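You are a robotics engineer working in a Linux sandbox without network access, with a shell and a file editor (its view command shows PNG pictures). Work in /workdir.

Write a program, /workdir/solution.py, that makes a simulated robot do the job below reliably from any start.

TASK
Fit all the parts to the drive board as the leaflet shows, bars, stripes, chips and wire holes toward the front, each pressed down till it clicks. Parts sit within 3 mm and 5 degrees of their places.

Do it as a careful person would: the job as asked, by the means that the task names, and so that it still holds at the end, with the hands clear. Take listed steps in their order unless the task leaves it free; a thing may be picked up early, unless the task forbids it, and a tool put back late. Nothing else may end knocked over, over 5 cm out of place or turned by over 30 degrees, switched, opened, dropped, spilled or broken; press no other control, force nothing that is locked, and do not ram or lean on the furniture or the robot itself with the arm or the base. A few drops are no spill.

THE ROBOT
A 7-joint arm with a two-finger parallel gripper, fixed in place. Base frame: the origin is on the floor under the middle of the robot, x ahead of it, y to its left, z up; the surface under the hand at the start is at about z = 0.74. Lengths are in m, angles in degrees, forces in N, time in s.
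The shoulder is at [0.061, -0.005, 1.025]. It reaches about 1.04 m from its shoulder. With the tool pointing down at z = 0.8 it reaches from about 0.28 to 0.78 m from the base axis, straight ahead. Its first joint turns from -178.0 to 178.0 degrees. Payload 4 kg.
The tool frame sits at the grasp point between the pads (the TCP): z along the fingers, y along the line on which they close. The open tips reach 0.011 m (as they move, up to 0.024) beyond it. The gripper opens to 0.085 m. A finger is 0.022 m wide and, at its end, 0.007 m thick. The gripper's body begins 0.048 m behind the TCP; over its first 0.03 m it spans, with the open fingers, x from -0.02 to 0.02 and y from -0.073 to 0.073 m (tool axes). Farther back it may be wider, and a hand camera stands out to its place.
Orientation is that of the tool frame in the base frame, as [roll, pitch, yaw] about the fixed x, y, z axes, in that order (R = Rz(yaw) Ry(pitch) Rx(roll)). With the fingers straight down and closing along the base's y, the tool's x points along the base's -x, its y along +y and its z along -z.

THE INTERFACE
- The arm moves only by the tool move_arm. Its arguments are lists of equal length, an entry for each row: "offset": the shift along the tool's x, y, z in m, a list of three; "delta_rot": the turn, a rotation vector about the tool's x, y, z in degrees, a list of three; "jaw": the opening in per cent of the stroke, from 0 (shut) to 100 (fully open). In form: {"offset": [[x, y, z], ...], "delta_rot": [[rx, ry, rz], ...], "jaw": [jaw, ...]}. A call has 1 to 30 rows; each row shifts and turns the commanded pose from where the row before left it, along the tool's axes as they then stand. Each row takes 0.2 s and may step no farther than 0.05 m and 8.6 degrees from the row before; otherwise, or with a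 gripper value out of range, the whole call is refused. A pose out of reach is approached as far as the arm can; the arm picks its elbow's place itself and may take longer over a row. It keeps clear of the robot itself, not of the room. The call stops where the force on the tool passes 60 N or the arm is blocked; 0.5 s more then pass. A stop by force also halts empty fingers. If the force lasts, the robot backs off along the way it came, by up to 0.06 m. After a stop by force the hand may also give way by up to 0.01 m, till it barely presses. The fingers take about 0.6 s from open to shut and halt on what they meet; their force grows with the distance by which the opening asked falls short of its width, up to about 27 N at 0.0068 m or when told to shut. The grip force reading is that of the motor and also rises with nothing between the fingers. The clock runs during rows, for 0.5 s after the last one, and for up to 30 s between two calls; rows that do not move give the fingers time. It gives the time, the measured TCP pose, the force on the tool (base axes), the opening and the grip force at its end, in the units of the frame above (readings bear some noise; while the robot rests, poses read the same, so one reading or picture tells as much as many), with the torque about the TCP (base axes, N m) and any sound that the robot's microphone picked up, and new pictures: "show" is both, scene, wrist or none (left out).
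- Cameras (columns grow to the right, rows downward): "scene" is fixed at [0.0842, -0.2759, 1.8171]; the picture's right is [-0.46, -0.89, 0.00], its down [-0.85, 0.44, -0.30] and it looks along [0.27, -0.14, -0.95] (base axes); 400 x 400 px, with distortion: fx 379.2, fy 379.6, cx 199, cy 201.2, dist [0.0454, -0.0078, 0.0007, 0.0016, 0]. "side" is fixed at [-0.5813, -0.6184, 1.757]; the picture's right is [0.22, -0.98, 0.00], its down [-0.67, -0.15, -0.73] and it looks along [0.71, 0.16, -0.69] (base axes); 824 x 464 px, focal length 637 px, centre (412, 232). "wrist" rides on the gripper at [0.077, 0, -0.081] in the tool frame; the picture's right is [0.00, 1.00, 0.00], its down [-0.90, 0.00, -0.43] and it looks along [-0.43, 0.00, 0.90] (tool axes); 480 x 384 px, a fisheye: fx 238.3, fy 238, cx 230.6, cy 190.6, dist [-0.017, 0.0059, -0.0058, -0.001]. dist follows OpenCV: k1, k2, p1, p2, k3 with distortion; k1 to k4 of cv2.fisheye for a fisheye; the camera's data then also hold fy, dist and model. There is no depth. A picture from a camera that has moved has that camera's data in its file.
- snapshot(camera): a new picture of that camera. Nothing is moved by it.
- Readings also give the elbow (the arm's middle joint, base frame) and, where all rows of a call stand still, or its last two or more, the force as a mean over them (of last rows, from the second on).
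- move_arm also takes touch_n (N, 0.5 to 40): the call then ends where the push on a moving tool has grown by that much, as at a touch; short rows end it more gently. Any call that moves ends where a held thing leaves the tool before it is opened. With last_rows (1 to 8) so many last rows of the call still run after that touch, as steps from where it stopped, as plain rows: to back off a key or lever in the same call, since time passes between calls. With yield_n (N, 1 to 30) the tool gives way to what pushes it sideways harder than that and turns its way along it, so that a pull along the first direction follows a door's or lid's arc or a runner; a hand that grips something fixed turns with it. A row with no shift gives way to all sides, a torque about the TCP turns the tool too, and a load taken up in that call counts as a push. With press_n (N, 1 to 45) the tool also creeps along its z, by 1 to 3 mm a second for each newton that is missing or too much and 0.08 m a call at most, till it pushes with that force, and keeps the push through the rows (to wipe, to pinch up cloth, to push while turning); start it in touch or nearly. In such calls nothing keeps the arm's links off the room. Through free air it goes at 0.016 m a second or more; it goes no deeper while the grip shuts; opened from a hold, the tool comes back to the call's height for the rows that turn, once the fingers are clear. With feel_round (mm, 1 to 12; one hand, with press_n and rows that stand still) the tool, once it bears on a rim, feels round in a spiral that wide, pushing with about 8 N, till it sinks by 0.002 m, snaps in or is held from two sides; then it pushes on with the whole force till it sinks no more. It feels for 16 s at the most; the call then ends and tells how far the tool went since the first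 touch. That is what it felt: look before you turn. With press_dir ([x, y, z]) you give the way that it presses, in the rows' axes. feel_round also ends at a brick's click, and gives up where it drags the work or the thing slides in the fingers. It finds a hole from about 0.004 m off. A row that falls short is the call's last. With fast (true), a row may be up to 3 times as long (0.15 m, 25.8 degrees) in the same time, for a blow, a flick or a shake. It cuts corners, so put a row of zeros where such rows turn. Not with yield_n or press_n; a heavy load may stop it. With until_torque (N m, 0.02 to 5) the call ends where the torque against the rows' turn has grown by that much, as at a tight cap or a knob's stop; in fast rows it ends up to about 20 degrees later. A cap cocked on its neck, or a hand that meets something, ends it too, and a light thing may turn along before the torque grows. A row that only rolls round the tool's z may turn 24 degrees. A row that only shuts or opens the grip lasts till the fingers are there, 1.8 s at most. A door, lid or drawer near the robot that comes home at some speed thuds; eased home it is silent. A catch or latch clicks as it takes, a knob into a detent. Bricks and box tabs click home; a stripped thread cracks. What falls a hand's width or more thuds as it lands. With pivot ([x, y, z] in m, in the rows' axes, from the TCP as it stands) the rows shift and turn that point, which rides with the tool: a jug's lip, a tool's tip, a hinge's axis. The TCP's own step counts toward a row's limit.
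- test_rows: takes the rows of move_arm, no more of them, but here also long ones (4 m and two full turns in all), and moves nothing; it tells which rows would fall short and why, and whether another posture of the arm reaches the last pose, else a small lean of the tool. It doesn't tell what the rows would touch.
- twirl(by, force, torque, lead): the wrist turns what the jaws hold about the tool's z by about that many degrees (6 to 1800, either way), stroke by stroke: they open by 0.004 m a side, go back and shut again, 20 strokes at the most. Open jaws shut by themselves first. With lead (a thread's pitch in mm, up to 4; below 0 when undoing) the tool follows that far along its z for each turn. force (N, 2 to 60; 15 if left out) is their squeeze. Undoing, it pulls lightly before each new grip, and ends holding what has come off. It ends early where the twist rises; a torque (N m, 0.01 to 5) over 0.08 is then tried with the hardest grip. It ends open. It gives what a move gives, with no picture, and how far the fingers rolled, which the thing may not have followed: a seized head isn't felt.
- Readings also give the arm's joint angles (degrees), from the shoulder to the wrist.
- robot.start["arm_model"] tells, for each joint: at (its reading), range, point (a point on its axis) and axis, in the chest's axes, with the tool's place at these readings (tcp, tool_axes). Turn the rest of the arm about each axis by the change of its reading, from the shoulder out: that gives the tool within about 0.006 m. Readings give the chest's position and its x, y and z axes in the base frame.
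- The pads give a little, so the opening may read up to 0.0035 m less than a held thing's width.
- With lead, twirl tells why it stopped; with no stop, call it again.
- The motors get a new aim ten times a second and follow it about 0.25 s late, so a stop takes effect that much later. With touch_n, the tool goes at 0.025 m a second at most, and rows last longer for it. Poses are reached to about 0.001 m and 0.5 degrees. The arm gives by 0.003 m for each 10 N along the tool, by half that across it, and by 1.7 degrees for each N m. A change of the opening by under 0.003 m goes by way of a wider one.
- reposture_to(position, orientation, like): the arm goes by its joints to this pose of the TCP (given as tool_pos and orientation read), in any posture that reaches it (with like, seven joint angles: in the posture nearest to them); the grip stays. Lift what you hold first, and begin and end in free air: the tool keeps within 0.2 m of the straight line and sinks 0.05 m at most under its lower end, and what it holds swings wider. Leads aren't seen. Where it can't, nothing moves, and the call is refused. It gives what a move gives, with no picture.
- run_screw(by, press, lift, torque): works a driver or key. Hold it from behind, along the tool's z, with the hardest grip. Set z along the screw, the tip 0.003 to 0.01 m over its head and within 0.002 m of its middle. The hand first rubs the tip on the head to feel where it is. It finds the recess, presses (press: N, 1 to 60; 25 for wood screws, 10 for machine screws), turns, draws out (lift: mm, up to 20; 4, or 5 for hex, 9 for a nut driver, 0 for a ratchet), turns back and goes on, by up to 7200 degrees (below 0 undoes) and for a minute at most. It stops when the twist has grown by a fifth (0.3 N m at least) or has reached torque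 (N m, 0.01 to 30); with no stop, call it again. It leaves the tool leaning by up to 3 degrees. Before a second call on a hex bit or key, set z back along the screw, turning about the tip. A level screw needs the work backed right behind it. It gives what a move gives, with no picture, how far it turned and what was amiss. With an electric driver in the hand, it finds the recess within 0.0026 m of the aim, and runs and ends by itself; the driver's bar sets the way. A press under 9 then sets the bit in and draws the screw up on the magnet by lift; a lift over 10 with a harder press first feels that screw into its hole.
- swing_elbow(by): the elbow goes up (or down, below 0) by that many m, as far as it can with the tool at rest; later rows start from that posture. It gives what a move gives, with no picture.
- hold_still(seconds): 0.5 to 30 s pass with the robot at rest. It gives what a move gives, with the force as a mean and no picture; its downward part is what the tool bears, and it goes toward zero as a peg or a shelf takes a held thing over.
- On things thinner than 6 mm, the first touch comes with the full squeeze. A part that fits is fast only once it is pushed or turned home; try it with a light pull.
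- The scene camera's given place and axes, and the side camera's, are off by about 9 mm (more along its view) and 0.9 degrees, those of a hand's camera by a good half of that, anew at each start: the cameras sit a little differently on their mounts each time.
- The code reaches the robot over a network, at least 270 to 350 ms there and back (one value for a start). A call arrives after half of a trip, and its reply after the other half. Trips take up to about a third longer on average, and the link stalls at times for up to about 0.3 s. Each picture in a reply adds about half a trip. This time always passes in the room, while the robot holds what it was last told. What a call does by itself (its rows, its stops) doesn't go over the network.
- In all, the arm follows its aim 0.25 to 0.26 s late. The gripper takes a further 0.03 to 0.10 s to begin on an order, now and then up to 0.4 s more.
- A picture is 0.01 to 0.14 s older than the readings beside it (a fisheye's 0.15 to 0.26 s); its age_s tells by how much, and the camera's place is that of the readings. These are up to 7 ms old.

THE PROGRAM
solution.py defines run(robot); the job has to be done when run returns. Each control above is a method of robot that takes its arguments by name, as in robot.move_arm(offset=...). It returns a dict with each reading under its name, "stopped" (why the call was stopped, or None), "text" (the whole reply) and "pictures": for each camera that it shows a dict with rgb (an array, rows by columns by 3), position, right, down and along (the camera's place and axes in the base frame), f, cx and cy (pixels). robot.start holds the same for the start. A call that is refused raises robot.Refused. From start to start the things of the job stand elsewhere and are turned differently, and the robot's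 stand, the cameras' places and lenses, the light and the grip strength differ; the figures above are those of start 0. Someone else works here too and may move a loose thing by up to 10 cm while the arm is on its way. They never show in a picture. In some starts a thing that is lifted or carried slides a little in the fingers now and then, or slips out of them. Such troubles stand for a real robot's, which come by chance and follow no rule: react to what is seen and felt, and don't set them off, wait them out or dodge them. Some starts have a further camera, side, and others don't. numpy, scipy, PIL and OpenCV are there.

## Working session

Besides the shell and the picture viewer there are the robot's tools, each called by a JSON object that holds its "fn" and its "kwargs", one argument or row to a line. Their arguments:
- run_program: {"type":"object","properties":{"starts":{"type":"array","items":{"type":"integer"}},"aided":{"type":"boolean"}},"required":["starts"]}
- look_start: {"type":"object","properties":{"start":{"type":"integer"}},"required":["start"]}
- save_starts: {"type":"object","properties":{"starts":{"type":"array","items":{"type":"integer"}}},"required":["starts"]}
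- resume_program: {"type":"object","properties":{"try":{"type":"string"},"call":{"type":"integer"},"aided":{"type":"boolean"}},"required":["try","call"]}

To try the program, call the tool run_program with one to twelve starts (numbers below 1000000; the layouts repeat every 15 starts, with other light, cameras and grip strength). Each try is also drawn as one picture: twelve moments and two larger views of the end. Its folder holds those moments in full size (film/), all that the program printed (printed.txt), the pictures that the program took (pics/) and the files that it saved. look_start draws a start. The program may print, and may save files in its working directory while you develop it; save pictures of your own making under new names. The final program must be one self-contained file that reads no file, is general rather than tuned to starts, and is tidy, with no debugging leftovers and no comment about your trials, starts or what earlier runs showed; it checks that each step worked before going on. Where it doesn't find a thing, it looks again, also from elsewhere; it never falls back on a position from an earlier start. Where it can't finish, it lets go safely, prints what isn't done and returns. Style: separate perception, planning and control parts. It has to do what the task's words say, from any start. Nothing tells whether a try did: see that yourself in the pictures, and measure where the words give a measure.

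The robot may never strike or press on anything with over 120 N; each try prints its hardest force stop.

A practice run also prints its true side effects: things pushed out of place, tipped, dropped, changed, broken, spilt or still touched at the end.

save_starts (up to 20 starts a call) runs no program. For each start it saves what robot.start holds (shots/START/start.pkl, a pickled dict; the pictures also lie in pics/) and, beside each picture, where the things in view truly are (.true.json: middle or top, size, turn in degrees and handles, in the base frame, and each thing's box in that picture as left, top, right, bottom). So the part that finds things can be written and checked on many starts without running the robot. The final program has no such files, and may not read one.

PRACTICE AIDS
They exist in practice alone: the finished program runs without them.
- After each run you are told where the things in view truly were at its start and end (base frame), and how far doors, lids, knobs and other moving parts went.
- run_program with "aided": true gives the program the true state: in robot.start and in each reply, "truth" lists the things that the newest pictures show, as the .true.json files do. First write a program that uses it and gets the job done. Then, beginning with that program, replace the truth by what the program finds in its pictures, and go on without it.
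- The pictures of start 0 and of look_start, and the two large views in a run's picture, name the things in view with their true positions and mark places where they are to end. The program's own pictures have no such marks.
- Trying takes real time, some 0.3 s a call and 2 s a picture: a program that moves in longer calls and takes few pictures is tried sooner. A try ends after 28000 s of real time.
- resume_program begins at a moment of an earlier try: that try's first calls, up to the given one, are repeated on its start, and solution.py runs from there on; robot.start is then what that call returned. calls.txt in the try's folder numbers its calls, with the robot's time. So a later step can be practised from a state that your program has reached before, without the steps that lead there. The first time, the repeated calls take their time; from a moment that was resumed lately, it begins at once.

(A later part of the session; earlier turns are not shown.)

```bash
cd /workdir/dev/src && cat 50_parts.py
```

```text
# =============================================================================
# Perception: the parts
# =============================================================================

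SIGHTS = sphere_points(400).astype(np.float32)
CUBE_TURNS = Rotation.create_group("O").as_matrix()
EVIDENCE_CAP = 3.0


def ripple(rgb, pixel):
    """How strongly each pixel, which is so large on the thing, lies in a field of fine stripes."""
    scale = 1.6 * MM / pixel
    level = np.float32(tone(rgb)[..., 0])
    energy = cv2.GaussianBlur(np.abs(level - cv2.GaussianBlur(level, (0, 0), scale)), (0, 0), 1.1 * scale)
    disc = cv2.getStructuringElement(cv2.MORPH_ELLIPSE, (int(7 * scale) | 1,) * 2)
    return np.clip(3 * np.log(cv2.morphologyEx(energy, cv2.MORPH_OPEN, disc) / 0.05 + 1e-6), -1.5, EVIDENCE_CAP)


def evidence(rgb, expected, materials, pixel):
    """For each material, a picture of how strongly the colours speak for it against what is expected there."""
    table, tones = densities(), tone_bin(rgb)
    behind = 0.4 * table[MATERIALS.index("anything"), tones]
    for index in np.unique(expected):
        behind += cv2.GaussianBlur(np.float32(expected == index), (0, 0), 0.9) * table[index, tones]
    own = np.array([table[MATERIALS.index(name), tones] for name in materials])
    pictures = np.clip(np.log((own + 0.05) / behind), -EVIDENCE_CAP, EVIDENCE_CAP)
    if "ribs" in materials:
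        plain = cv2.blur(np.float32(expected <= MATERIALS.index("foam")), (5, 5))
        stripes = ripple(rgb, pixel)
        pictures[materials.index("ribs")] += np.minimum(stripes, stripes * (0.3 + 0.7 * plain))
        pictures[materials.index("ribs")] /= 1.5
    return pictures


class Patch:
    """The part of a view round a point, with the depth of known things and the evidence for materials."""

    def __init__(self, view, centre, half, things, materials):
        self.eye, distance = view.eye, np.linalg.norm(centre - view.eye)
        along = unit(centre - view.eye)
        right = unit(np.cross(view.pose[:3, 1], along))
        self.axes = np.stack([right, np.cross(along, right), along], 1)
        self.focal = view.focal[0]
        self.middle = int(np.ceil(half / distance * self.focal))
        self.size = 2 * self.middle + 1
        u, v = np.meshgrid(*[(np.arange(self.size) - self.middle) / self.focal] * 2)
        rays = unit(np.stack([u, v, np.ones(u.shape)], -1)) @ self.axes.T
        pixels = view.project(self.eye + rays)
        depth, expected = (each.reshape(u.shape) for each in first_hits(self.eye, rays.reshape(-1, 3), things + view.hand))
        depth = depth * (rays @ along)
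        near = cv2.dilate(np.uint8(depth < 0.7 * distance), np.ones((5, 5))) > 0
        self.depth = np.where(view.contains(pixels) & ~near, depth, 0).astype(np.float32)
        self.rgb = view.sample(pixels) * view.gain
        self.evidence = evidence(self.rgb, expected, materials, distance / self.focal).reshape(-1, self.size).astype(np.float32)


@functools.lru_cache
def surface_samples(shape, spacing):
    """Points about the shape's middle, their materials, and each one's area as seen from each of SIGHTS."""
    points, normals, areas, materials = shape.surface(spacing)
    facing = np.maximum(SIGHTS @ normals.T, 0)
    for row, sight in zip(facing, SIGHTS):
        front = np.flatnonzero(row)
        row[front[shape.blocks(points[front] + normals[front] * 0.2 * MM, sight)]] = 0
    return np.float32(points - shape.middle), np.float32(materials), np.float32(facing * areas)


def colour_scores(shape, patches, rotations, middles, spacing):
    """For poses of the shape: the summed evidence of the pixels that it covers, and their number."""
    points, materials, areas = surface_samples(shape, spacing)
    scores, counts = np.zeros((2, len(rotations)))
    for patch in patches:
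        turned = np.float32(patch.axes.T @ rotations)
        offsets = np.float32((middles - patch.eye) @ patch.axes)
        x, y, z = ((turned[:, axis] @ points.T + offsets[:, axis, None]) for axis in range(3))
        scale = np.float32(patch.focal) / z
        column, row = x * scale + patch.middle, np.clip(y * scale + patch.middle, 0, patch.size - 1)
        sight = np.argmin(np.einsum("nij,ni->nj", turned, offsets) @ SIGHTS.T, 1)
        weight = areas[sight] * scale * scale * (z < cv2.remap(patch.depth, column, row, cv2.INTER_NEAREST) + 2 * MM)
        value = cv2.remap(patch.evidence, column, row + materials * patch.size, cv2.INTER_LINEAR)
        scores += np.einsum("np,np->n", weight, value)
        counts += weight.sum(1)
    return scores, counts


def distinct(rotations, scores, count, angle):
    """The indices of the best rotations that are at least an angle apart."""
    kept, free = [], np.ones(len(scores), bool)
    flat = rotations.reshape(-1, 9)
    while free.any() and len(kept) < count:
        kept.append(np.argmax(np.where(free, scores, -np.inf)))
        free &= flat @ flat[kept[-1]] < 1 + 2 * np.cos(np.radians(angle))
    return kept


def climb(score, rotations, middles, shifts, radius, children=12):
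    """Improves each pose by random steps that shrink through the given sizes."""
    random = np.random.default_rng(0)
    count = len(rotations)
    for shift in shifts:
        steps = random.normal(size=(count, children, 6)) * shift * (random.random((count, children, 6)) < 0.6)
        steps[:, 0] = 0
        tried = Rotation.from_rotvec(steps[..., 3:].reshape(-1, 3) * 1.5 / radius).as_matrix()
        tried = tried @ np.repeat(rotations, children, 0), (middles[:, None] + steps[..., :3]).reshape(-1, 3)
        scores = score(*tried)
        best = scores.reshape(count, children).argmax(1) + np.arange(count) * children
        rotations, middles = tried[0][best], tried[1][best]
    return rotations, middles, scores[best]


@functools.lru_cache
def trial_rotations():
    """Each face up at each heading, and an even spread of all other rotations."""
    faces = [np.eye(3), turn(X, 90), turn(X, -90), turn(Y, 90), turn(Y, -90), turn(X, 180)]
    faces += [turn(np.cross(up, Z), angle_between(up, Z)) for up in sphere_points(70)]
    return np.array([turn(Z, yaw) @ face for face in faces for yaw in range(0, 360, 20)])


def ground_misfit(shape, terrain, rotations, middles):
    """How far each pose floats over the terrain or is sunk in it."""
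    points = np.vstack([shape.corners - shape.middle, surface_samples(shape, shape.radius / 2)[0]])
    poses = np.tile(np.eye(4), (len(middles), 1, 1))
    poses[:, :3, :3], poses[:, :3, 3] = rotations, middles
    return np.maximum(np.maximum(terrain.lowest(poses, points, 2), -terrain.lowest(poses, points, -2)), 0)


def pose_scores(shape, patches, terrain, fineness, rotations, middles):
    """The colours' evidence for poses, less for those that don't rest on the terrain."""
    scores, counts = colour_scores(shape, patches, rotations, middles, shape.radius / fineness)
    if terrain is None:
        return scores
    return scores - 0.1 * counts * np.clip(ground_misfit(shape, terrain, rotations, middles) / MM - 1, 0, 8)


def search_pose(kind, patches, terrain, guess):
    """Likely poses of a part whose middle is near a guess, the best first."""
    shape = kind.shape
    coarse, fine = (functools.partial(pose_scores, shape, patches, terrain, fineness) for fineness in (5, 11))
    rotations = trial_rotations()
    hub = kind.hub - shape.middle
    rotations, middles, scores = climb(coarse, rotations, guess - rotations @ hub / 2, [3 * MM], shape.radius, 4)
    for count, shifts in ((150, (3, 2.5, 2)), (40, (2, 1.5, 1.5, 1, 1))):
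        kept = distinct(rotations, scores, count, 15)
        rotations, middles, scores = climb(coarse, rotations[kept], middles[kept], np.multiply(shifts, MM), shape.radius)
    best = scores.argmax()
    twins = rotations[best] @ (turns(Z, np.arange(0, 360, 15)) if kind is CAN else CUBE_TURNS)
    rotations = np.vstack([rotations, twins])
    middles = np.vstack([middles, middles[best] + rotations[best] @ hub - twins @ hub])
    rotations, middles, scores = climb(coarse, rotations, middles, [1.0 * MM, 0.7 * MM], shape.radius)
    kept = distinct(rotations, fine(rotations, middles), 8, 20)
    shifts = np.geomspace(1.0, 0.25, 8) * MM
    rotations, middles, scores = climb(fine, rotations[kept], middles[kept], shifts, shape.radius)
    return [frame(rotations[i], middles[i] - rotations[i] @ shape.middle) for i in distinct(rotations, scores, 8, 15)]


def best_views(views, point, things, count):
    """The nearest views that show the point, from directions that differ."""
    cloud = point + 0.012 * sphere_points(14) * (1, 1, 0.3) + 0.005 * Z
    merit = np.array([view.shows(cloud, things).mean() ** 2 / np.linalg.norm(view.eye - point) ** 2 for view in views])
    sights = unit([view.eye - point for view in views])
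    chosen = []
    while merit.max() > 2 and len(chosen) < count:
        chosen.append(merit.argmax())
        merit = merit * np.clip(np.linalg.norm(sights - sights[chosen[-1]], axis=1) / 0.5, 0, 1)
    return [views[index] for index in chosen]


def mark_evidence(shape, pose, views, things):
    """Over how many pixels of their borders the black and white marks show their contrast."""
    total = 0.0
    for view in views:
        index, _ = visible_edges(view, shape, pose, things)
        index = index[shape.contrasts[shape.edges[5][index]] != 0]
        if len(index):
            points, _, outward, cap, _, number = (column[index] for column in shape.edges)
            outward = np.where(np.abs(np.sum(outward * shape.marks[number], 1))[:, None] > 0.5, cap, outward)
            pixels = view.project(carry(pose, points + np.multiply.outer([-1.2 * MM, 1.2 * MM], outward)))
            inside, outside = tone(view.sample(pixels))[..., 0]
            width = np.linalg.norm(pixels[0] - pixels[1], axis=1)
            total += np.minimum(width, 4) @ (np.tanh((outside - inside) / 0.25) * shape.contrasts[number] - 0.25)
    return total * shape.spacing / (2.5 * MM)


@dataclass(eq=False)
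class Sighting:
    """A part's pose with its evidence, the colours' and edges' agreement (up to 1) and its lead over twins."""
    kind: Kind
    pose: np.ndarray
    score: float
    colour: float
    edges: float
    flat: bool = False
    sure_of_top: float = np.inf
    sure_of_front: float = np.inf

    @property
    def credible(self):
        return self.colour > 0.15 and self.edges > 0.35

    @property
    def clear(self):
        return self.colour > 0.35 and self.edges > 0.6

    @property
    def certain(self):
        return self.clear and min(self.sure_of_top, self.sure_of_front) > 300

    def holds(self, point):
        """Whether a point lies in the part or close by."""
        local = carry(inverse(self.pose), point)
        return (np.abs(local - self.kind.shape.middle) < (self.kind.shape.high - self.kind.shape.low) / 2 + 3 * MM).all()

    @property
    def middle(self):
        return carry(self.pose, self.kind.shape.middle)


def judge(kind, pose, views, patches, things, terrain):
    """Weighs the evidence of colours, edges and marks for a pose."""
    shape = kind.shape
    placed = pose[None, :3, :3], carry(pose, shape.middle)[None]
    colour, count = np.ravel(colour_scores(shape, patches, *placed, shape.radius / 20))
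    found = [match_edges(view, shape, pose, 1.5, visible_edges(view, shape, pose, things)) for view in views]
    edges = sum(np.sum((each.strength * np.exp(-(each.offset / each.pixel) ** 2) - 0.35) * shape.spacing / each.pixel)
                for each in found)
    score = pose_scores(shape, patches, terrain, 20, *placed)[0] + 4 * edges + 6 * mark_evidence(shape, pose, views, things)
    return Sighting(kind, pose, score, colour / (EVIDENCE_CAP * count + 30), edge_share(found))


LOOSELY = (0.002,) * 3 + (0.1,) * 3


def settled(kind, pose, terrain):
    """The nearest pose in which the part rests flat on the terrain."""
    up = max((up for up, _ in kind.rests), key=lambda up: pose[2, :3] @ up)
    rotation = aligning(pose[:3, :3] @ up, Z) @ pose[:3, :3]
    pose = frame(rotation, carry(pose, kind.hub) - rotation @ kind.hub)
    return shifted(pose, -Z * terrain.clearance(carry(pose, kind.shape.corners), -3).min())


def refine(kind, pose, flat, views, patches, things, terrain):
    """The sighting after a fit to the edges, either flat on the terrain or free."""
    if flat:
        pose = fit_edges(views, kind.shape, settled(kind, pose, terrain), ON_BENCH, (3.5, 2.5, 2), things)[0]
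    spread = (0.002, 0.002, 0.0001, 1e-5, 1e-5, 0.1) if flat else LOOSELY
    pose = fit_edges(views, kind.shape, pose, spread, (1.5,) if flat else (2.5, 2, 1.5, 1.5), things)[0]
    sighting = judge(kind, pose, views, patches, things, terrain)
    sighting.flat = flat
    sighting.score += flat * 0.04 * abs(sighting.score)
    return sighting


def best_of(kind, poses, *context):
    """The best sighting from first guesses of the pose, each tried flat and free, and from its twins."""
    def refined(poses):
        return max((refine(kind, pose, flat, *context) for pose in poses for flat in (True, False)),
                   key=lambda each: each.score)

    best = refined(poses)
    twins = sorted((judge(kind, pose, *context) for pose in kind.twins(best.pose)), key=lambda each: -each.score)
    if not np.allclose(twins[0].pose, best.pose):
        best = refined([twins[0].pose])
    for twin in twins[1:]:
        lead = twins[0].score - twin.score
        if twin.pose[:3, 2] @ twins[0].pose[:3, 2] < 0.9:
            best.sure_of_top = min(best.sure_of_top, lead)
        elif twin.pose[:3, 0] @ twins[0].pose[:3, 0] < 0.9:
            best.sure_of_front = min(best.sure_of_front, lead)
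    return best


def fit_part(kind, views, guess, things, terrain, expected=None):
    """The best sighting of a part near a place; the search is spared if it lies clearly as expected."""
    if not views:
        return None
    patches = [Patch(view, guess, kind.shape.radius + 0.015, things, kind.shape.materials) for view in views]
    context = views, patches, things, terrain
    poses = [] if expected is None else [expected]
    if poses:
        sighting = best_of(kind, poses, *context)
        if sighting.clear:
            return sighting
    return best_of(kind, poses + search_pose(kind, patches, terrain, guess)[:5], *context)


def agreement(kind, pose, view, things):
    """How well one view shows the part at about this pose."""
    patches = [Patch(view, carry(pose, kind.shape.middle), kind.shape.radius + 0.005, things, kind.shape.materials)]
    pose = fit_edges([view], kind.shape, pose, (0.001,) * 3 + (0.03,) * 3, (3, 2), things)[0]
    return judge(kind, pose, [view], patches, things, None)


def locate_held(view, kind, expected, things):
    """The pose of a part between the fingers, which may have slid or turned there, and the share of its edges seen.

    One picture tells little along the line of sight, so that way the part is taken to be where it was.
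    """
    shape, closing = kind.shape, view.tool[:3, 1]
    middle = carry(expected, shape.middle)
    across = unit(np.cross(closing, middle - view.eye))
    axes = np.stack([across, closing, np.cross(across, closing)], 1)

    def fitted(shift, angle):
        pose = nudged(expected, np.r_[shift * MM * across, np.radians(angle) * closing], middle)
        pose, found = fit_edges([view], shape, pose, (1.5 * MM, MM, 0.2 * MM, 0.005, 0.02, 0.005), (4, 2.5, 1.5), things, axes)
        return edge_share(found) - abs(shift) / 80 - abs(angle) / 200, pose, edge_share(found)

    best = fitted(0, 0)
    if best[0] < 0.7:
        best = max((fitted(shift, angle) for shift in range(-12, 13, 3) for angle in range(-24, 25, 8)), key=lambda fit: fit[0])
    trace('held', '%.2f' % best[2], offset(best[1], expected, axes, shape.middle))  # DEV
    return best[1:]


def colour_spots(views, things, terrain, materials):
    """For each material, the places where the views agree on a blot of it, the clearest first."""
    ground = carry(terrain.board, plane_grid(0.58, 0.35, 0.005))
    rise = -terrain.clearance(ground, -6)
    points = ground + np.add.outer([0.006, 0.014, 0.024], rise)[..., None] * Z
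    points = points.reshape(-1, *ground.shape[1:])
    sums, weights = np.zeros((len(materials), *points.shape[:2])), np.full(points.shape[:2], 8.0)
    for view in views:
        pixels = np.stack(np.meshgrid(*[np.arange(0, size, 2) for size in view.rgb.shape[1::-1]]), -1)
        rays = view.rays(pixels).reshape(-1, 3)
        depth, expected = (each.reshape(pixels.shape[:2]) for each in first_hits(view.eye, rays, things + view.hand))
        depth = cv2.erode(np.float32(depth * view.contains(pixels, 4)), np.ones((3, 3)))
        at, distance = view.project(points) / 2, np.linalg.norm(points - view.eye, axis=-1)
        weight = view.contains(2 * at) * (view.sample(at, depth, cv2.INTER_NEAREST) > distance - 0.004) / distance ** 2
        weights += weight
        for total, blots in zip(sums, evidence(view.rgb[::2, ::2] * view.gain, expected, materials, 2.4 * MM)):
            total += weight * view.sample(at, cv2.GaussianBlur(blots, (0, 0), 1.7), cv2.INTER_LINEAR)
    spots = {}
    for material, total in zip(materials, sums):
        clear = (total / weights).reshape(-1, *rise.shape) * (rise < 0.06)
        level, clear = clear.argmax(0), clear.max(0)
        rows, columns = np.nonzero((clear == ndimage.maximum_filter(clear, 7)) & (clear > 0.1))
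        spots[material] = [points.reshape(-1, *ground.shape)[level[row, column], row, column]
                           for _, row, column in sorted(zip(-clear[rows, columns], rows, columns))]
    return spots


SEARCH_ORDER = ["yellow", "green", "purple", "navy", "blue", "maroon", "orange", "red", "copper", "brown",
                "beige", "black", "ribs"]


def find_parts(kinds, views, things, terrain):
    """Sightings of as many of the kinds as the views show, the most telling colours first."""
    spots = colour_spots(views, things, terrain, sorted({kind.material for kind in kinds}))
    found = []
    for material in sorted(spots, key=SEARCH_ORDER.index):
        wanted = [kind for kind in kinds if kind.material == material]
        known = things + [(each.kind.shape, each.pose) for each in found]
        places = [spot for spot in spots[material] if not any(each.holds(spot) for each in found)]
        fits = []
        for place in places[:len(wanted) + 3]:
            near = best_views(views, place, known, 4)
            if not any(each.holds(place) for each, _ in fits if each.colour > 0.55 and each.edges > 0.7):
                worth = 1 / (8 + sum(np.linalg.norm(view.eye - place) ** -2 for view in near))
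                sightings = [fit_part(kind, near, place, known, terrain) for kind in dict.fromkeys(wanted)]
                fits += [(each, each.score * each.edges * worth) for each in sightings if each and each.credible]
        for sighting, _ in sorted(fits, key=lambda fit: -fit[1]):
            if sighting.kind in wanted and not any(each.holds(sighting.middle) for each in found):
                wanted.remove(sighting.kind)
                found.append(sighting)
    return found
```

```bash
cd /workdir/dev/src && cat 60_kinematics.py 70_grasps.py 75_routes.py
```

```text
# =============================================================================
# Planning: the arm's postures
# =============================================================================

DOWN = np.diag([-1.0, 1.0, -1.0]) @ turn(Z, 180)


def pointing_down(camera_heading, pitch=0.0):
    """The tool with its camera toward a heading; a pitch swings the fingers that way too."""
    return turn(Z, camera_heading) @ turn(Y, -pitch) @ DOWN


class Kinematics:
    """The arm seen as a shoulder, an elbow and a wrist, which is good to a few degrees."""

    SWIVELS = np.radians(np.arange(-60, 61, 10))

    def __init__(self, start):
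        model = start["arm_model"]
        points = np.array(model["point"])
        self.shoulder = np.add(start["chest position"], (*points[0, :2], points[1, 2]))
        self.upper, self.fore, self.hand = np.linalg.norm(np.diff([*points[1::2], model["tcp"]], axis=0), axis=1)
        self.low, self.high = np.array(model["range"]).T

    def chain(self, joints):
        """The elbows, the wrists and the tool poses for rows of joint angles."""
        q = np.atleast_2d(joints).T
        upper = turns(Z, q[0]) @ turns(Y, q[1])
        fore = upper @ turns(Z, -q[2]) @ turns(Y, q[3])
        hand = fore @ turns(Z, -q[4]) @ turns(Y, q[5]) @ turns(Z, 180 - q[6])
        elbows = self.shoulder + self.upper * upper[:, :, 2]
        wrists = elbows + self.fore * fore[:, :, 2]
        return elbows, wrists, [frame(axes, wrist + self.hand * axes[:, 2]) for axes, wrist in zip(hand, wrists)]

    def postures(self, poses):
        """For each pose, sets of joint angles that reach it, and how awkward each is (infinity: unusable)."""
        line = (poses[:, :3, 3] - self.hand * poses[:, :3, 2] - self.shoulder)[:, None]
        distance = np.linalg.norm(line, axis=-1, keepdims=True)
        along = np.clip((self.upper ** 2 - self.fore ** 2 + distance ** 2) / (2 * distance), -self.upper, self.upper)
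        side = unit(np.cross(Z, line))
        out = np.cos(self.SWIVELS)[:, None] * np.cross(unit(line), side) + np.sin(self.SWIVELS)[:, None] * side
        elbow = along * unit(line) + np.sqrt(self.upper ** 2 - along ** 2) * out
        sign = np.where(np.sum(elbow[..., :2] * line[..., :2], -1) < 0, -1, 1)
        q1 = np.degrees(np.arctan2(sign * elbow[..., 1], sign * elbow[..., 0]))
        q2 = sign * np.degrees(np.arccos(np.clip(elbow[..., 2] / self.upper, -1, 1)))
        upper = turns(Z, q1) @ turns(Y, q2)
        x, y, z = np.einsum("nsij,nsi->jns", upper, unit(line - elbow))
        q3, q4 = -np.degrees(np.arctan2(y, x)), np.degrees(np.arccos(np.clip(z, -1, 1)))
        wrist = (upper @ turns(Z, -q3) @ turns(Y, q4)).swapaxes(2, 3) @ poses[:, None, :3, :3] @ turn(Z, 180)
        q5 = -np.degrees(np.arctan2(wrist[..., 1, 2], wrist[..., 0, 2]))
        q6 = np.degrees(np.arccos(np.clip(wrist[..., 2, 2], -1, 1)))
        q7 = -np.degrees(np.arctan2(wrist[..., 2, 1], -wrist[..., 2, 0]))
        joints = np.concatenate([np.stack([q1, q2, q3, q4, q5 + flip, q6 * (1 - flip / 90), q7 + flip], -1)
                                 for flip in (0, 180)], 1)
        joints = (joints + 180) % 360 - 180
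        room = np.minimum(joints - self.low, self.high - joints) - (12, 5, 12, 3, 12, 3, 10)
        room[..., 3] = np.minimum(room[..., 3], joints[..., 3] - 16)
        strain = np.sum(1.5 * np.exp(-room / 7), -1) + 1.5 * np.exp(-(joints[..., 5] / 18) ** 2)
        strain += np.tile(self.SWIVELS, 2) ** 2 + (joints[..., 2] / 120) ** 2 + (joints[..., 4] / 150) ** 2
        return joints, np.where((room.min(-1) > 0) & (np.hypot(line[..., 0], line[..., 1]) > 0.17), strain, np.inf)

    def strains(self, poses):
        return self.postures(np.asarray(poses))[1].min(1)

    def posture(self, pose, near):
        """The easiest posture for the pose, with some weight on staying near another."""
        joints, strain = (each[0] for each in self.postures(pose[None]))
        return joints[np.argmin(strain + np.abs(joints - near).sum(1) / 1500)]

    @staticmethod
    def twisted(joints):
        """Whether the wrist or the shoulder is bent the wrong way round."""
        return abs(joints[4]) > 110 or abs(joints[2]) > 110

    def twist(self, start, end):
        """How far the tool turns about its own axis when the joints go straight from start to end."""
        poses = self.chain(np.linspace(start, end, 16))[2]
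        return sum(rotvec(a[:3, :3].T @ b[:3, :3])[2] for a, b in zip(poses, poses[1:]))

    def arc(self, start, end, twist, inward=0.0):
        """Close poses on a way round the shoulder, bent inward, with the roll of the tool nearest to twist."""
        axis = np.cross(start[:3, 2], end[:3, 2])
        tilt = angle_between(start[:3, 2], end[:3, 2])
        roll = rotvec((turn(axis, tilt) @ start[:3, :3]).T @ end[:3, :3])[2]
        roll += 360 * round((twist - roll) / 360)
        ends = [pose[:3, 3] - self.shoulder for pose in (start, end)]
        polar = [(np.hypot(*place[:2]), heading(place), place[2]) for place in ends]
        count = 2 * int(max((apart(start, end)[0] + 2 * inward) / 0.034, np.hypot(roll, tilt) / 7.8)) + 2
        poses = []
        for share in np.linspace(0, 1, count + 1):
            radius, around, height = np.add(polar[0], share * np.subtract(polar[1], polar[0]))
            poses.append(frame(turn(axis, share * tilt) @ start[:3, :3] @ turn(Z, share * roll),
                               self.shoulder + turn(Z, around) @ (radius - inward * np.sin(np.pi * share), 0, height)))
        return np.array(poses)

    def aloft(self, pose):
        """The pose moved to where the arm has room to swing."""
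        wrist = pose[:3, 3] - self.hand * pose[:3, 2] - self.shoulder
        radius = np.hypot(*wrist[:2])
        place = pose[:3, 3] + wrist * (1, 1, 0) * (np.clip(radius, 0.33, 0.42) / radius - 1)
        return frame(pose[:3, :3], (*place[:2], BENCH + 0.27))

    def turning_poses(self, goal, start):
        """Poses aloft in which the arm may change its posture on the way to a goal."""
        poses = [goal]
        for pose, pitch in itertools.product((goal, start), (20, 50, 0)):
            poses.append(frame(pointing_down(heading(pose[:3, 3] - self.shoulder), pitch), pose[:3, 3]))
        return [self.aloft(pose) for pose in poses]


# =============================================================================
# Planning: grasps and regrasps
# =============================================================================

PAD_HALF = 11 * MM
STEEPEST_LEAN = 62
ROOM = [(6 * MM, 3, 0.0), (4 * MM, 2, 0.4), (2.5 * MM, 2, 0.9), (2 * MM, 1, 2.0)]  # gap, margin (mm), cost
REGRASP_COST, PINCH_COST = 3.0, 3.0


@functools.lru_cache(256)
def hand_points(opening):
    """Points on the fingers, on the rest of the gripper, and on the camera and the wrist."""
    solids = hand_shape(opening).solids
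    slim = [solids[index] for index in (0, 1, 2, 7)]
    fingers, gripper = Shape(slim, spacing=4), Shape([solid for solid in solids if solid not in slim], spacing=14)
    return [np.float32(np.vstack(points)) for points in (
        (fingers.corners, fingers.edges[0]), (gripper.corners, gripper.edges[0]), (WRIST.corners, WRIST.edges[0]))]


def contact(points, areas, pads):
    """For pads (side, depth) that close along -y: where each meets the points; the patch's area, middle and radius."""
    outside = np.maximum(np.abs(points[:, 0] - pads[:, :1]) - PAD_HALF, points[:, 2] - pads[:, 1:])
    level = np.where(outside < 1.5 * MM, points[:, 1], -1).max(1)
    under = (outside < -0.7 * MM) & (points[:, 2] - pads[:, 1:] > -0.035) & (points[:, 1] > level[:, None] - 0.4 * MM)
    weights = under * areas
    area = weights.sum(1) + 1e-12
    middle = weights @ points[:, ::2] / area[:, None]
    spread = weights @ np.sum(points[:, ::2] ** 2, 1) / area - np.sum(middle ** 2, 1)
    return level, area, middle, np.sqrt(np.maximum(spread, 1e-12))


@functools.lru_cache
def skin(shape):
    """Close points on the shape's faces, with their normals and areas."""
    return shape.surface(1.1 * MM)[:3]


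class Grasps:
    """Ways of holding a kind of part: tool poses in its frame, with widths and weaknesses.

    Each comes with its lever: how strongly a push along the pins would twist the part in
    the fingers. Rough grasps may pinch edges and pins; they only serve to shift a part.
    """

    PADS = np.array(list(itertools.product(range(-16, 17, 4), np.arange(-12, 16, 1.5)))) * MM

    def __init__(self, kind, directions, rough=False):
        self.kind, self.rough = kind, rough
        rows = [row for closing, approach in directions
                for row in self.along(np.stack([np.cross(closing, approach), closing, approach], 1))]
        self.poses, self.widths, self.weaknesses, self.levers = map(np.array, zip(*rows))
        self.families = np.unique(self.poses[:, :3, :3].round(3) + 0.0, axis=0, return_inverse=True)[1].ravel()

    def along(self, axes):
        """The useful grasps with the tool's axes as given, and with the tool turned half round."""
        points, normals, areas = skin(self.kind.shape)
        points, facing, sides = (points - self.kind.hub) @ axes, normals @ axes[:, 1], []
        for side in (1, -1):
            near = side * facing > 0.3
            bearing = areas * (self.rough | (side * facing > 0.98))
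            sides.append(contact(points[near] * (1, side, 1), bearing[near], self.PADS))
        level, area, middle, radius = map(np.array, zip(*sides))
        skew, off_centre = np.linalg.norm([middle[0] - middle[1], middle.mean(0)], axis=-1)
        if self.rough:
            radius = radius.max(0) + MM
            weakness = 3 * MM / radius + 3 * MM ** 2 / area.min(0) + (skew / (radius + 0.2 * level.sum(0))) ** 2
            weakness += 0.2 * (off_centre / radius) ** 2
        else:
            radius = radius.min(0)
            weakness = 4 * MM / radius + 25 * MM ** 2 / area.min(0) + (skew ** 2 + 0.1 * off_centre ** 2) / radius ** 2
        weakness += np.abs(self.PADS[:, 0]) / 0.06
        deepest = np.where(weakness < 7, weakness, np.inf).reshape(9, -1)
        better = deepest < np.minimum.accumulate(np.c_[np.full(9, np.inf), deepest[:, :-1]], 1) - 0.05
        rows = []
        for index in np.flatnonzero(better):
            (side, depth), width = self.PADS[index], level[:, index].sum()
            origin = self.kind.hub + axes @ (side, level[0, index] - width / 2, depth - finger_reach(width))
            centre = self.kind.hub + axes[:, ::2] @ middle[:, index].mean(0)
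            lever = abs(centre @ np.cross(axes[:, 1], Z)) / radius[index]
            rows += [(frame(axes * flip, origin), round(width, 3), weakness[index], lever) for flip in (1, (-1, -1, 1))]
        return rows


@functools.lru_cache
def firm_grasps(kind):
    """Grasps across two flat faces."""
    axes = turns(Z, np.arange(0, 180, 15)) @ X if kind is CAN else (X, Y)
    return Grasps(kind, [(closing, approach) for closing in axes for approach in turns(closing, np.arange(0, 360, 7.5)) @ Z])


def rough_grasps(part):
    """Level pinches from all sides of the part as it lies."""
    back = part.pose[:3, :3].T
    return Grasps(part.kind, [(back @ closing, back @ approach) for closing in turns(Z, np.arange(0, 180, 7.5)) @ X
                              for approach in turns(closing, np.arange(-60, 61, 15)) @ -Z], rough=True)


def fingers_fit(terrain, tools, width, gap, margin):
    """Whether the fingers have room to come along the tool's axis with a gap to the part, and to close."""
    closed, opened = hand_points(width)[0], hand_points(round(width + 2 * gap, 3))[0]
    fits = np.ones(len(tools), bool)
    for points in (closed[:16], closed, opened, opened - 0.012 * Z):
        fits[fits] = terrain.lowest(tools[fits], points, margin) > 0.9 * MM
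    return fits


def room_costs(terrain, tools, width):
    """What the lack of room round the hand costs at each tool pose (infinity: none), and the gap to open by."""
    costs, gaps = np.full(len(tools), np.inf), np.zeros(len(tools))
    _, gripper, wrist = hand_points(round(width + 2 * ROOM[0][0], 3))
    index = np.arange(len(tools))
    for gap, margin, cost in ROOM:
        fits = fingers_fit(terrain, tools[index], width, gap, margin)
        clear = index[fits]
        clear = clear[terrain.lowest(tools[clear], wrist, 14) > 8 * MM]
        clear = clear[terrain.lowest(tools[clear], gripper, 6) > 5 * MM]
        costs[clear], gaps[clear] = cost, gap
        index = index[~fits]
    return costs, gaps


def grasp_costs(grasps, pose, terrain, kinematics):
    """What each grasp costs with the part at the pose (infinity: impossible), and the gap to open by."""
    costs, gaps = np.full(len(grasps.poses), np.inf), np.zeros(len(grasps.poses))
    _, skew, down = (pose[2, :3] @ grasps.poses[:, :3, :3]).T
    lean = np.degrees(np.arccos(np.clip(-down, -1, 1)))
    index = np.flatnonzero((lean < STEEPEST_LEAN) & (np.abs(skew) < 0.8))
    _, first, family = np.unique(grasps.families[index], return_index=True, return_inverse=True)
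    strain = np.full(len(costs), np.inf)
    strain[index] = kinematics.strains(pose @ grasps.poses[index[first]])[family]
    for width in np.unique(grasps.widths[index]):
        index = np.flatnonzero(np.isfinite(strain) & (grasps.widths == width))
        costs[index], gaps[index] = room_costs(terrain, pose @ grasps.poses[index], width)
    return costs + 0.6 * strain + 0.7 * (lean / 60) ** 2 + 3 * skew ** 2, gaps


@dataclass
class Transfer:
    """One move of a part: the grasp (the tool in the part's frame), where it goes, and the gaps at both ends."""
    part: Sighting
    grasp: np.ndarray
    width: float
    rough: bool
    goal: np.ndarray
    final: bool
    pick_gap: float
    drop_gap: float
    cost: float


def seat_poses(scene, seat):
    pose = scene.board @ seat.pose
    return [pose, pose @ frame(turn(Z, 180))] if seat.kind.symmetric else [pose]


def seat_error(scene, seat, pose):
    """How far a part's underside is beside and above its seat, and by how much the part is turned."""
    errors = [inverse(goal) @ pose for goal in seat_poses(scene, seat)]
    return min(((np.hypot(*error[:2, 3]), error[2, 3], apart(error, np.eye(4))[1]) for error in errors), key=lambda each: each[2])


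def pressing_pose(scene, kinematics, top):
    """The easiest pose of the tool with the tips of the shut fingers on a point."""
    tools = np.array([frame(pointing_down(around), top + finger_reach(0) * Z) for around in range(0, 360, 15)])
    room = scene.terrain().lowest(frame(None, 8 * MM * Z) @ tools, np.vstack(hand_points(0)), 3)
    return tools[np.argmin(np.minimum(kinematics.strains(tools), 50) - np.minimum(room, 5 * MM) / MM)]


def free_spot(scene, terrain, kinematics):
    """A place on the bare bench with room round it and within easy reach."""
    grid = carry(scene.board, plane_grid(*MAP_HALF, MAP_CELL))
    room = ndimage.distance_transform_edt(terrain.clearance(grid, 3) > -MM) * MAP_CELL
    room = np.minimum(room, ndimage.distance_transform_edt(scene.bare) * MAP_CELL + 0.06)
    merit = np.minimum(room, 0.11) - 0.25 * np.abs(np.linalg.norm((grid - kinematics.shoulder)[..., :2], axis=-1) - 0.47)
    return grid[np.unravel_index(np.where(scene.bare, merit, -np.inf).argmax(), merit.shape)]


def perches(part, scene, terrain, kinematics, turned_over):
    """Poses in which the part can be put down to take it anew: as it lies, or also on its other sides."""
    kind = part.kind
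    spot = free_spot(scene, terrain, kinematics)
    rotations = [part.pose[:3, :3]]
    if turned_over:
        rotations += [aligning(up, Z) for up, tipping in kind.rests if (tipping > 10 or up @ X > 0.99) and up @ Z > -0.5]
    poses = [settled(kind, frame(rotation, spot - rotation @ kind.hub), terrain) for rotation in rotations]
    poses = [pose for number, pose in enumerate(poses) if not number or pose[2, :3] @ poses[0][2, :3] < 0.999]
    if kind is CAN and turned_over:
        pockets = [carry(scene.trays[side], np.array([x, y, TRAY_TOP]) * MM) for side in scene.trays
                   for x, y, *size in TRAY_POCKETS[side] if 16 < min(size) and max(size) < 20]
        ring = 0.018 * turns(Z, np.arange(0, 360, 30)) @ X
        poses += [frame(None, pocket) for pocket in pockets if terrain.clearance(pocket + ring, 4).min() > -MM]
    return [nudged(pose, np.radians([0, 0, 0, 0, 0, yaw]), carry(pose, kind.hub))
            for pose in poses for yaw in range(0, 360, 30)]


class Planner:
    """Finds the first move of the cheapest way to bring a part to its seat."""

    def __init__(self, scene, kinematics, part, seat, failed=()):
        self.scene, self.kinematics, self.part, self.failed = scene, kinematics, part, failed
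        self.terrain = scene.terrain(without=[part])
        self.grasps = firm_grasps(part.kind)
        self.seats = seat_poses(scene, seat)
        costs, self.seat_gaps = self.table(self.grasps, self.seats)
        lean = np.arccos(np.clip(-self.grasps.poses[:, 2, 2], -1, 1))
        self.seat_costs = costs + 0.5 * self.grasps.levers ** 2 + lean ** 2

    def table(self, grasps, poses):
        """The costs and the gaps, with a row for each pose of the part and a column for each grasp."""
        return np.array([grasp_costs(grasps, pose, self.terrain, self.kinematics) for pose in poses]).swapaxes(0, 1)

    def cheapest(self, grasps, goals, costs, gaps, final):
        picks, pick_gaps = grasp_costs(grasps, self.part.pose, self.terrain, self.kinematics)
        for tool in self.failed:
            picks += 2 * (np.einsum("nij,ij->n", (self.part.pose @ grasps.poses)[:, :3, :3], tool[:3, :3]) > 2.9)
        totals = picks + grasps.weaknesses + costs
        goal, index = np.unravel_index(totals.argmin(), totals.shape)
        return Transfer(self.part, grasps.poses[index], grasps.widths[index], grasps.rough, goals[goal], final,
                        pick_gaps[index], gaps[goal, index], totals[goal, index])

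    def direct(self):
        return self.cheapest(self.grasps, self.seats, self.seat_costs, self.seat_gaps, True)

    def by_perch(self):
        goals = perches(self.part, self.scene, self.terrain, self.kinematics, turned_over=True)
        places, gaps = self.table(self.grasps, goals)
        ahead = self.seat_costs.min(0)
        for _ in range(3):
            self.onward = REGRASP_COST + (places + self.grasps.weaknesses + ahead).min(1, keepdims=True)
            ahead = np.minimum(ahead, (places + self.onward).min(0))
        return self.cheapest(self.grasps, goals, places + self.onward, gaps, False)

    def by_pinch(self):
        grasps = rough_grasps(self.part)
        goals = perches(self.part, self.scene, self.terrain, self.kinematics, turned_over=False)
        places, gaps = self.table(grasps, goals)
        return self.cheapest(grasps, goals, places + self.onward[:len(goals)] + PINCH_COST, gaps, False)

    def aside(self):
        """The best transfer to the free spot, wherever the part is to go later."""
        self.onward = np.zeros((12, 1))
        goals = perches(self.part, self.scene, self.terrain, self.kinematics, turned_over=False)
        transfer = self.cheapest(self.grasps, goals, *self.table(self.grasps, goals), False)
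        return transfer if transfer.cost < PINCH_COST + 4 else min(transfer, self.by_pinch(), key=lambda each: each.cost)

    def best(self):
        """The best transfer; its cost is infinite if there is none."""
        transfer = self.direct()
        if transfer.cost > REGRASP_COST + 3:
            transfer = min(transfer, self.by_perch(), key=lambda each: each.cost)
            if transfer.cost > self.onward.min() + PINCH_COST + 2:
                transfer = min(transfer, self.by_pinch(), key=lambda each: each.cost)
        return transfer


def obstacle(scene, kinematics, part, seat):
    """The loose part that is best moved to get at this part or at its seat, or None."""
    places = np.array([part.middle, (scene.board @ seat.pose)[:3, 3]])
    others = {other: np.linalg.norm(places - other.middle, axis=1).min() for other in scene.loose if other is not part}
    movable = [other for other in sorted(others, key=others.get)[:4]
               if others[other] < 0.13 and np.isfinite(Planner(scene, kinematics, other, seat).aside().cost)]
    for other in movable:
        without = dataclasses.replace(scene, loose=[each for each in scene.loose if each is not other])
        if np.isfinite(Planner(without, kinematics, part, seat).best().cost):
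            return other
    return movable[0] if movable else None


def way_down(scene, kinematics, part, grip, width):
    """The transfer that puts a held part on the free spot with the least trouble."""
    terrain = scene.terrain()
    goals = np.array(perches(part, scene, terrain, kinematics, turned_over=True))
    tools = goals @ inverse(grip)
    lack = [np.maximum(MM - terrain.lowest(tools, points, 5), 0) for points in hand_points(round(width, 3))]
    costs = np.minimum(kinematics.strains(tools), 50) + sum(lack) / MM + 3 * (1 + tools[:, 2, 2])
    return Transfer(part, inverse(grip), width, True, goals[costs.argmin()], False, 0, ROOM[0][0], costs.min())


# =============================================================================
# Planning: routes and viewpoints
# =============================================================================

HEADROOM = 0.018


def raised(path, terrain, points):
    """The path lifted, without dips, till the points that ride with the tool pass well over the terrain."""
    heights = ndimage.maximum_filter1d(path[:, 2, 3] + np.maximum(HEADROOM - terrain.lowest(path, points, 20), 0), 5)
    path = path.copy()
    path[:, 2, 3] = np.minimum(np.maximum.accumulate(heights), np.maximum.accumulate(heights[::-1])[::-1])
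    return path[::2]


def routes(kinematics, start, joints, goal, terrain, points):
    """Paths that rise, cross over and come down to the goal, the easiest first."""
    twist = kinematics.twist(joints, kinematics.posture(goal, joints))
    for roll in (twist, twist - np.copysign(360, twist)):
        paths = [raised(kinematics.arc(start, goal, roll, inward), terrain, points) for inward in (0, 0.08, 0.18)]
        paths.sort(key=lambda path: 0.005 * len(path) + path[:, 2, 3].max() + 0.3 * np.isinf(kinematics.strains(path)).mean())
        yield from ([path[0], *path, path[-1], goal] for path in paths)


def viewpoints(kinematics, camera, point, distance, things, terrain, tool, earlier):
    """Tool poses from which the hand camera looks at a point, the best first.

    Sights that differ from those of the earlier views are preferred.
    """
    outward = heading(point - kinematics.shoulder)
    rotations = [pointing_down(outward + side, pitch) for side in range(-150, 151, 30) for pitch in range(-20, 61, 10)]
    poses = np.array([frame(rotation, point - rotation @ (camera[:3, 3] + distance * farther * camera[:3, 2]))
                      for farther in (1, 1.25, 1.6, 2) for rotation in rotations])
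    eyes = (poses @ camera)[:, :3, 3]
    sights = unit(eyes - point)
    costs = 0.5 * kinematics.strains(poses) + 2.5 * np.log(np.linalg.norm(eyes - point, axis=1) / distance)
    costs += [apart(pose, tool)[1] / 150 for pose in poses] + 1.5 * np.abs(sights[:, 2] - (0.8 if earlier else 0.93))
    costs[terrain.lowest(poses, np.vstack(hand_points(STROKE)), 20) < HEADROOM] = np.inf
    for view in earlier:
        costs += 3 * np.maximum(0.9 - np.linalg.norm(sights - unit(view.eye - point), axis=1), 0)
    cloud = point + 0.012 * sphere_points(8) * (1, 1, 0.3)
    hidden = [shape.blocks(carry(inverse(pose), cloud), sights[:, None] @ pose[:3, :3]) for shape, pose in things]
    costs += 4 * np.any(hidden, 0).mean(1)
    return [poses[index] for index in np.argsort(costs)[:6] if np.isfinite(costs[index])]
```

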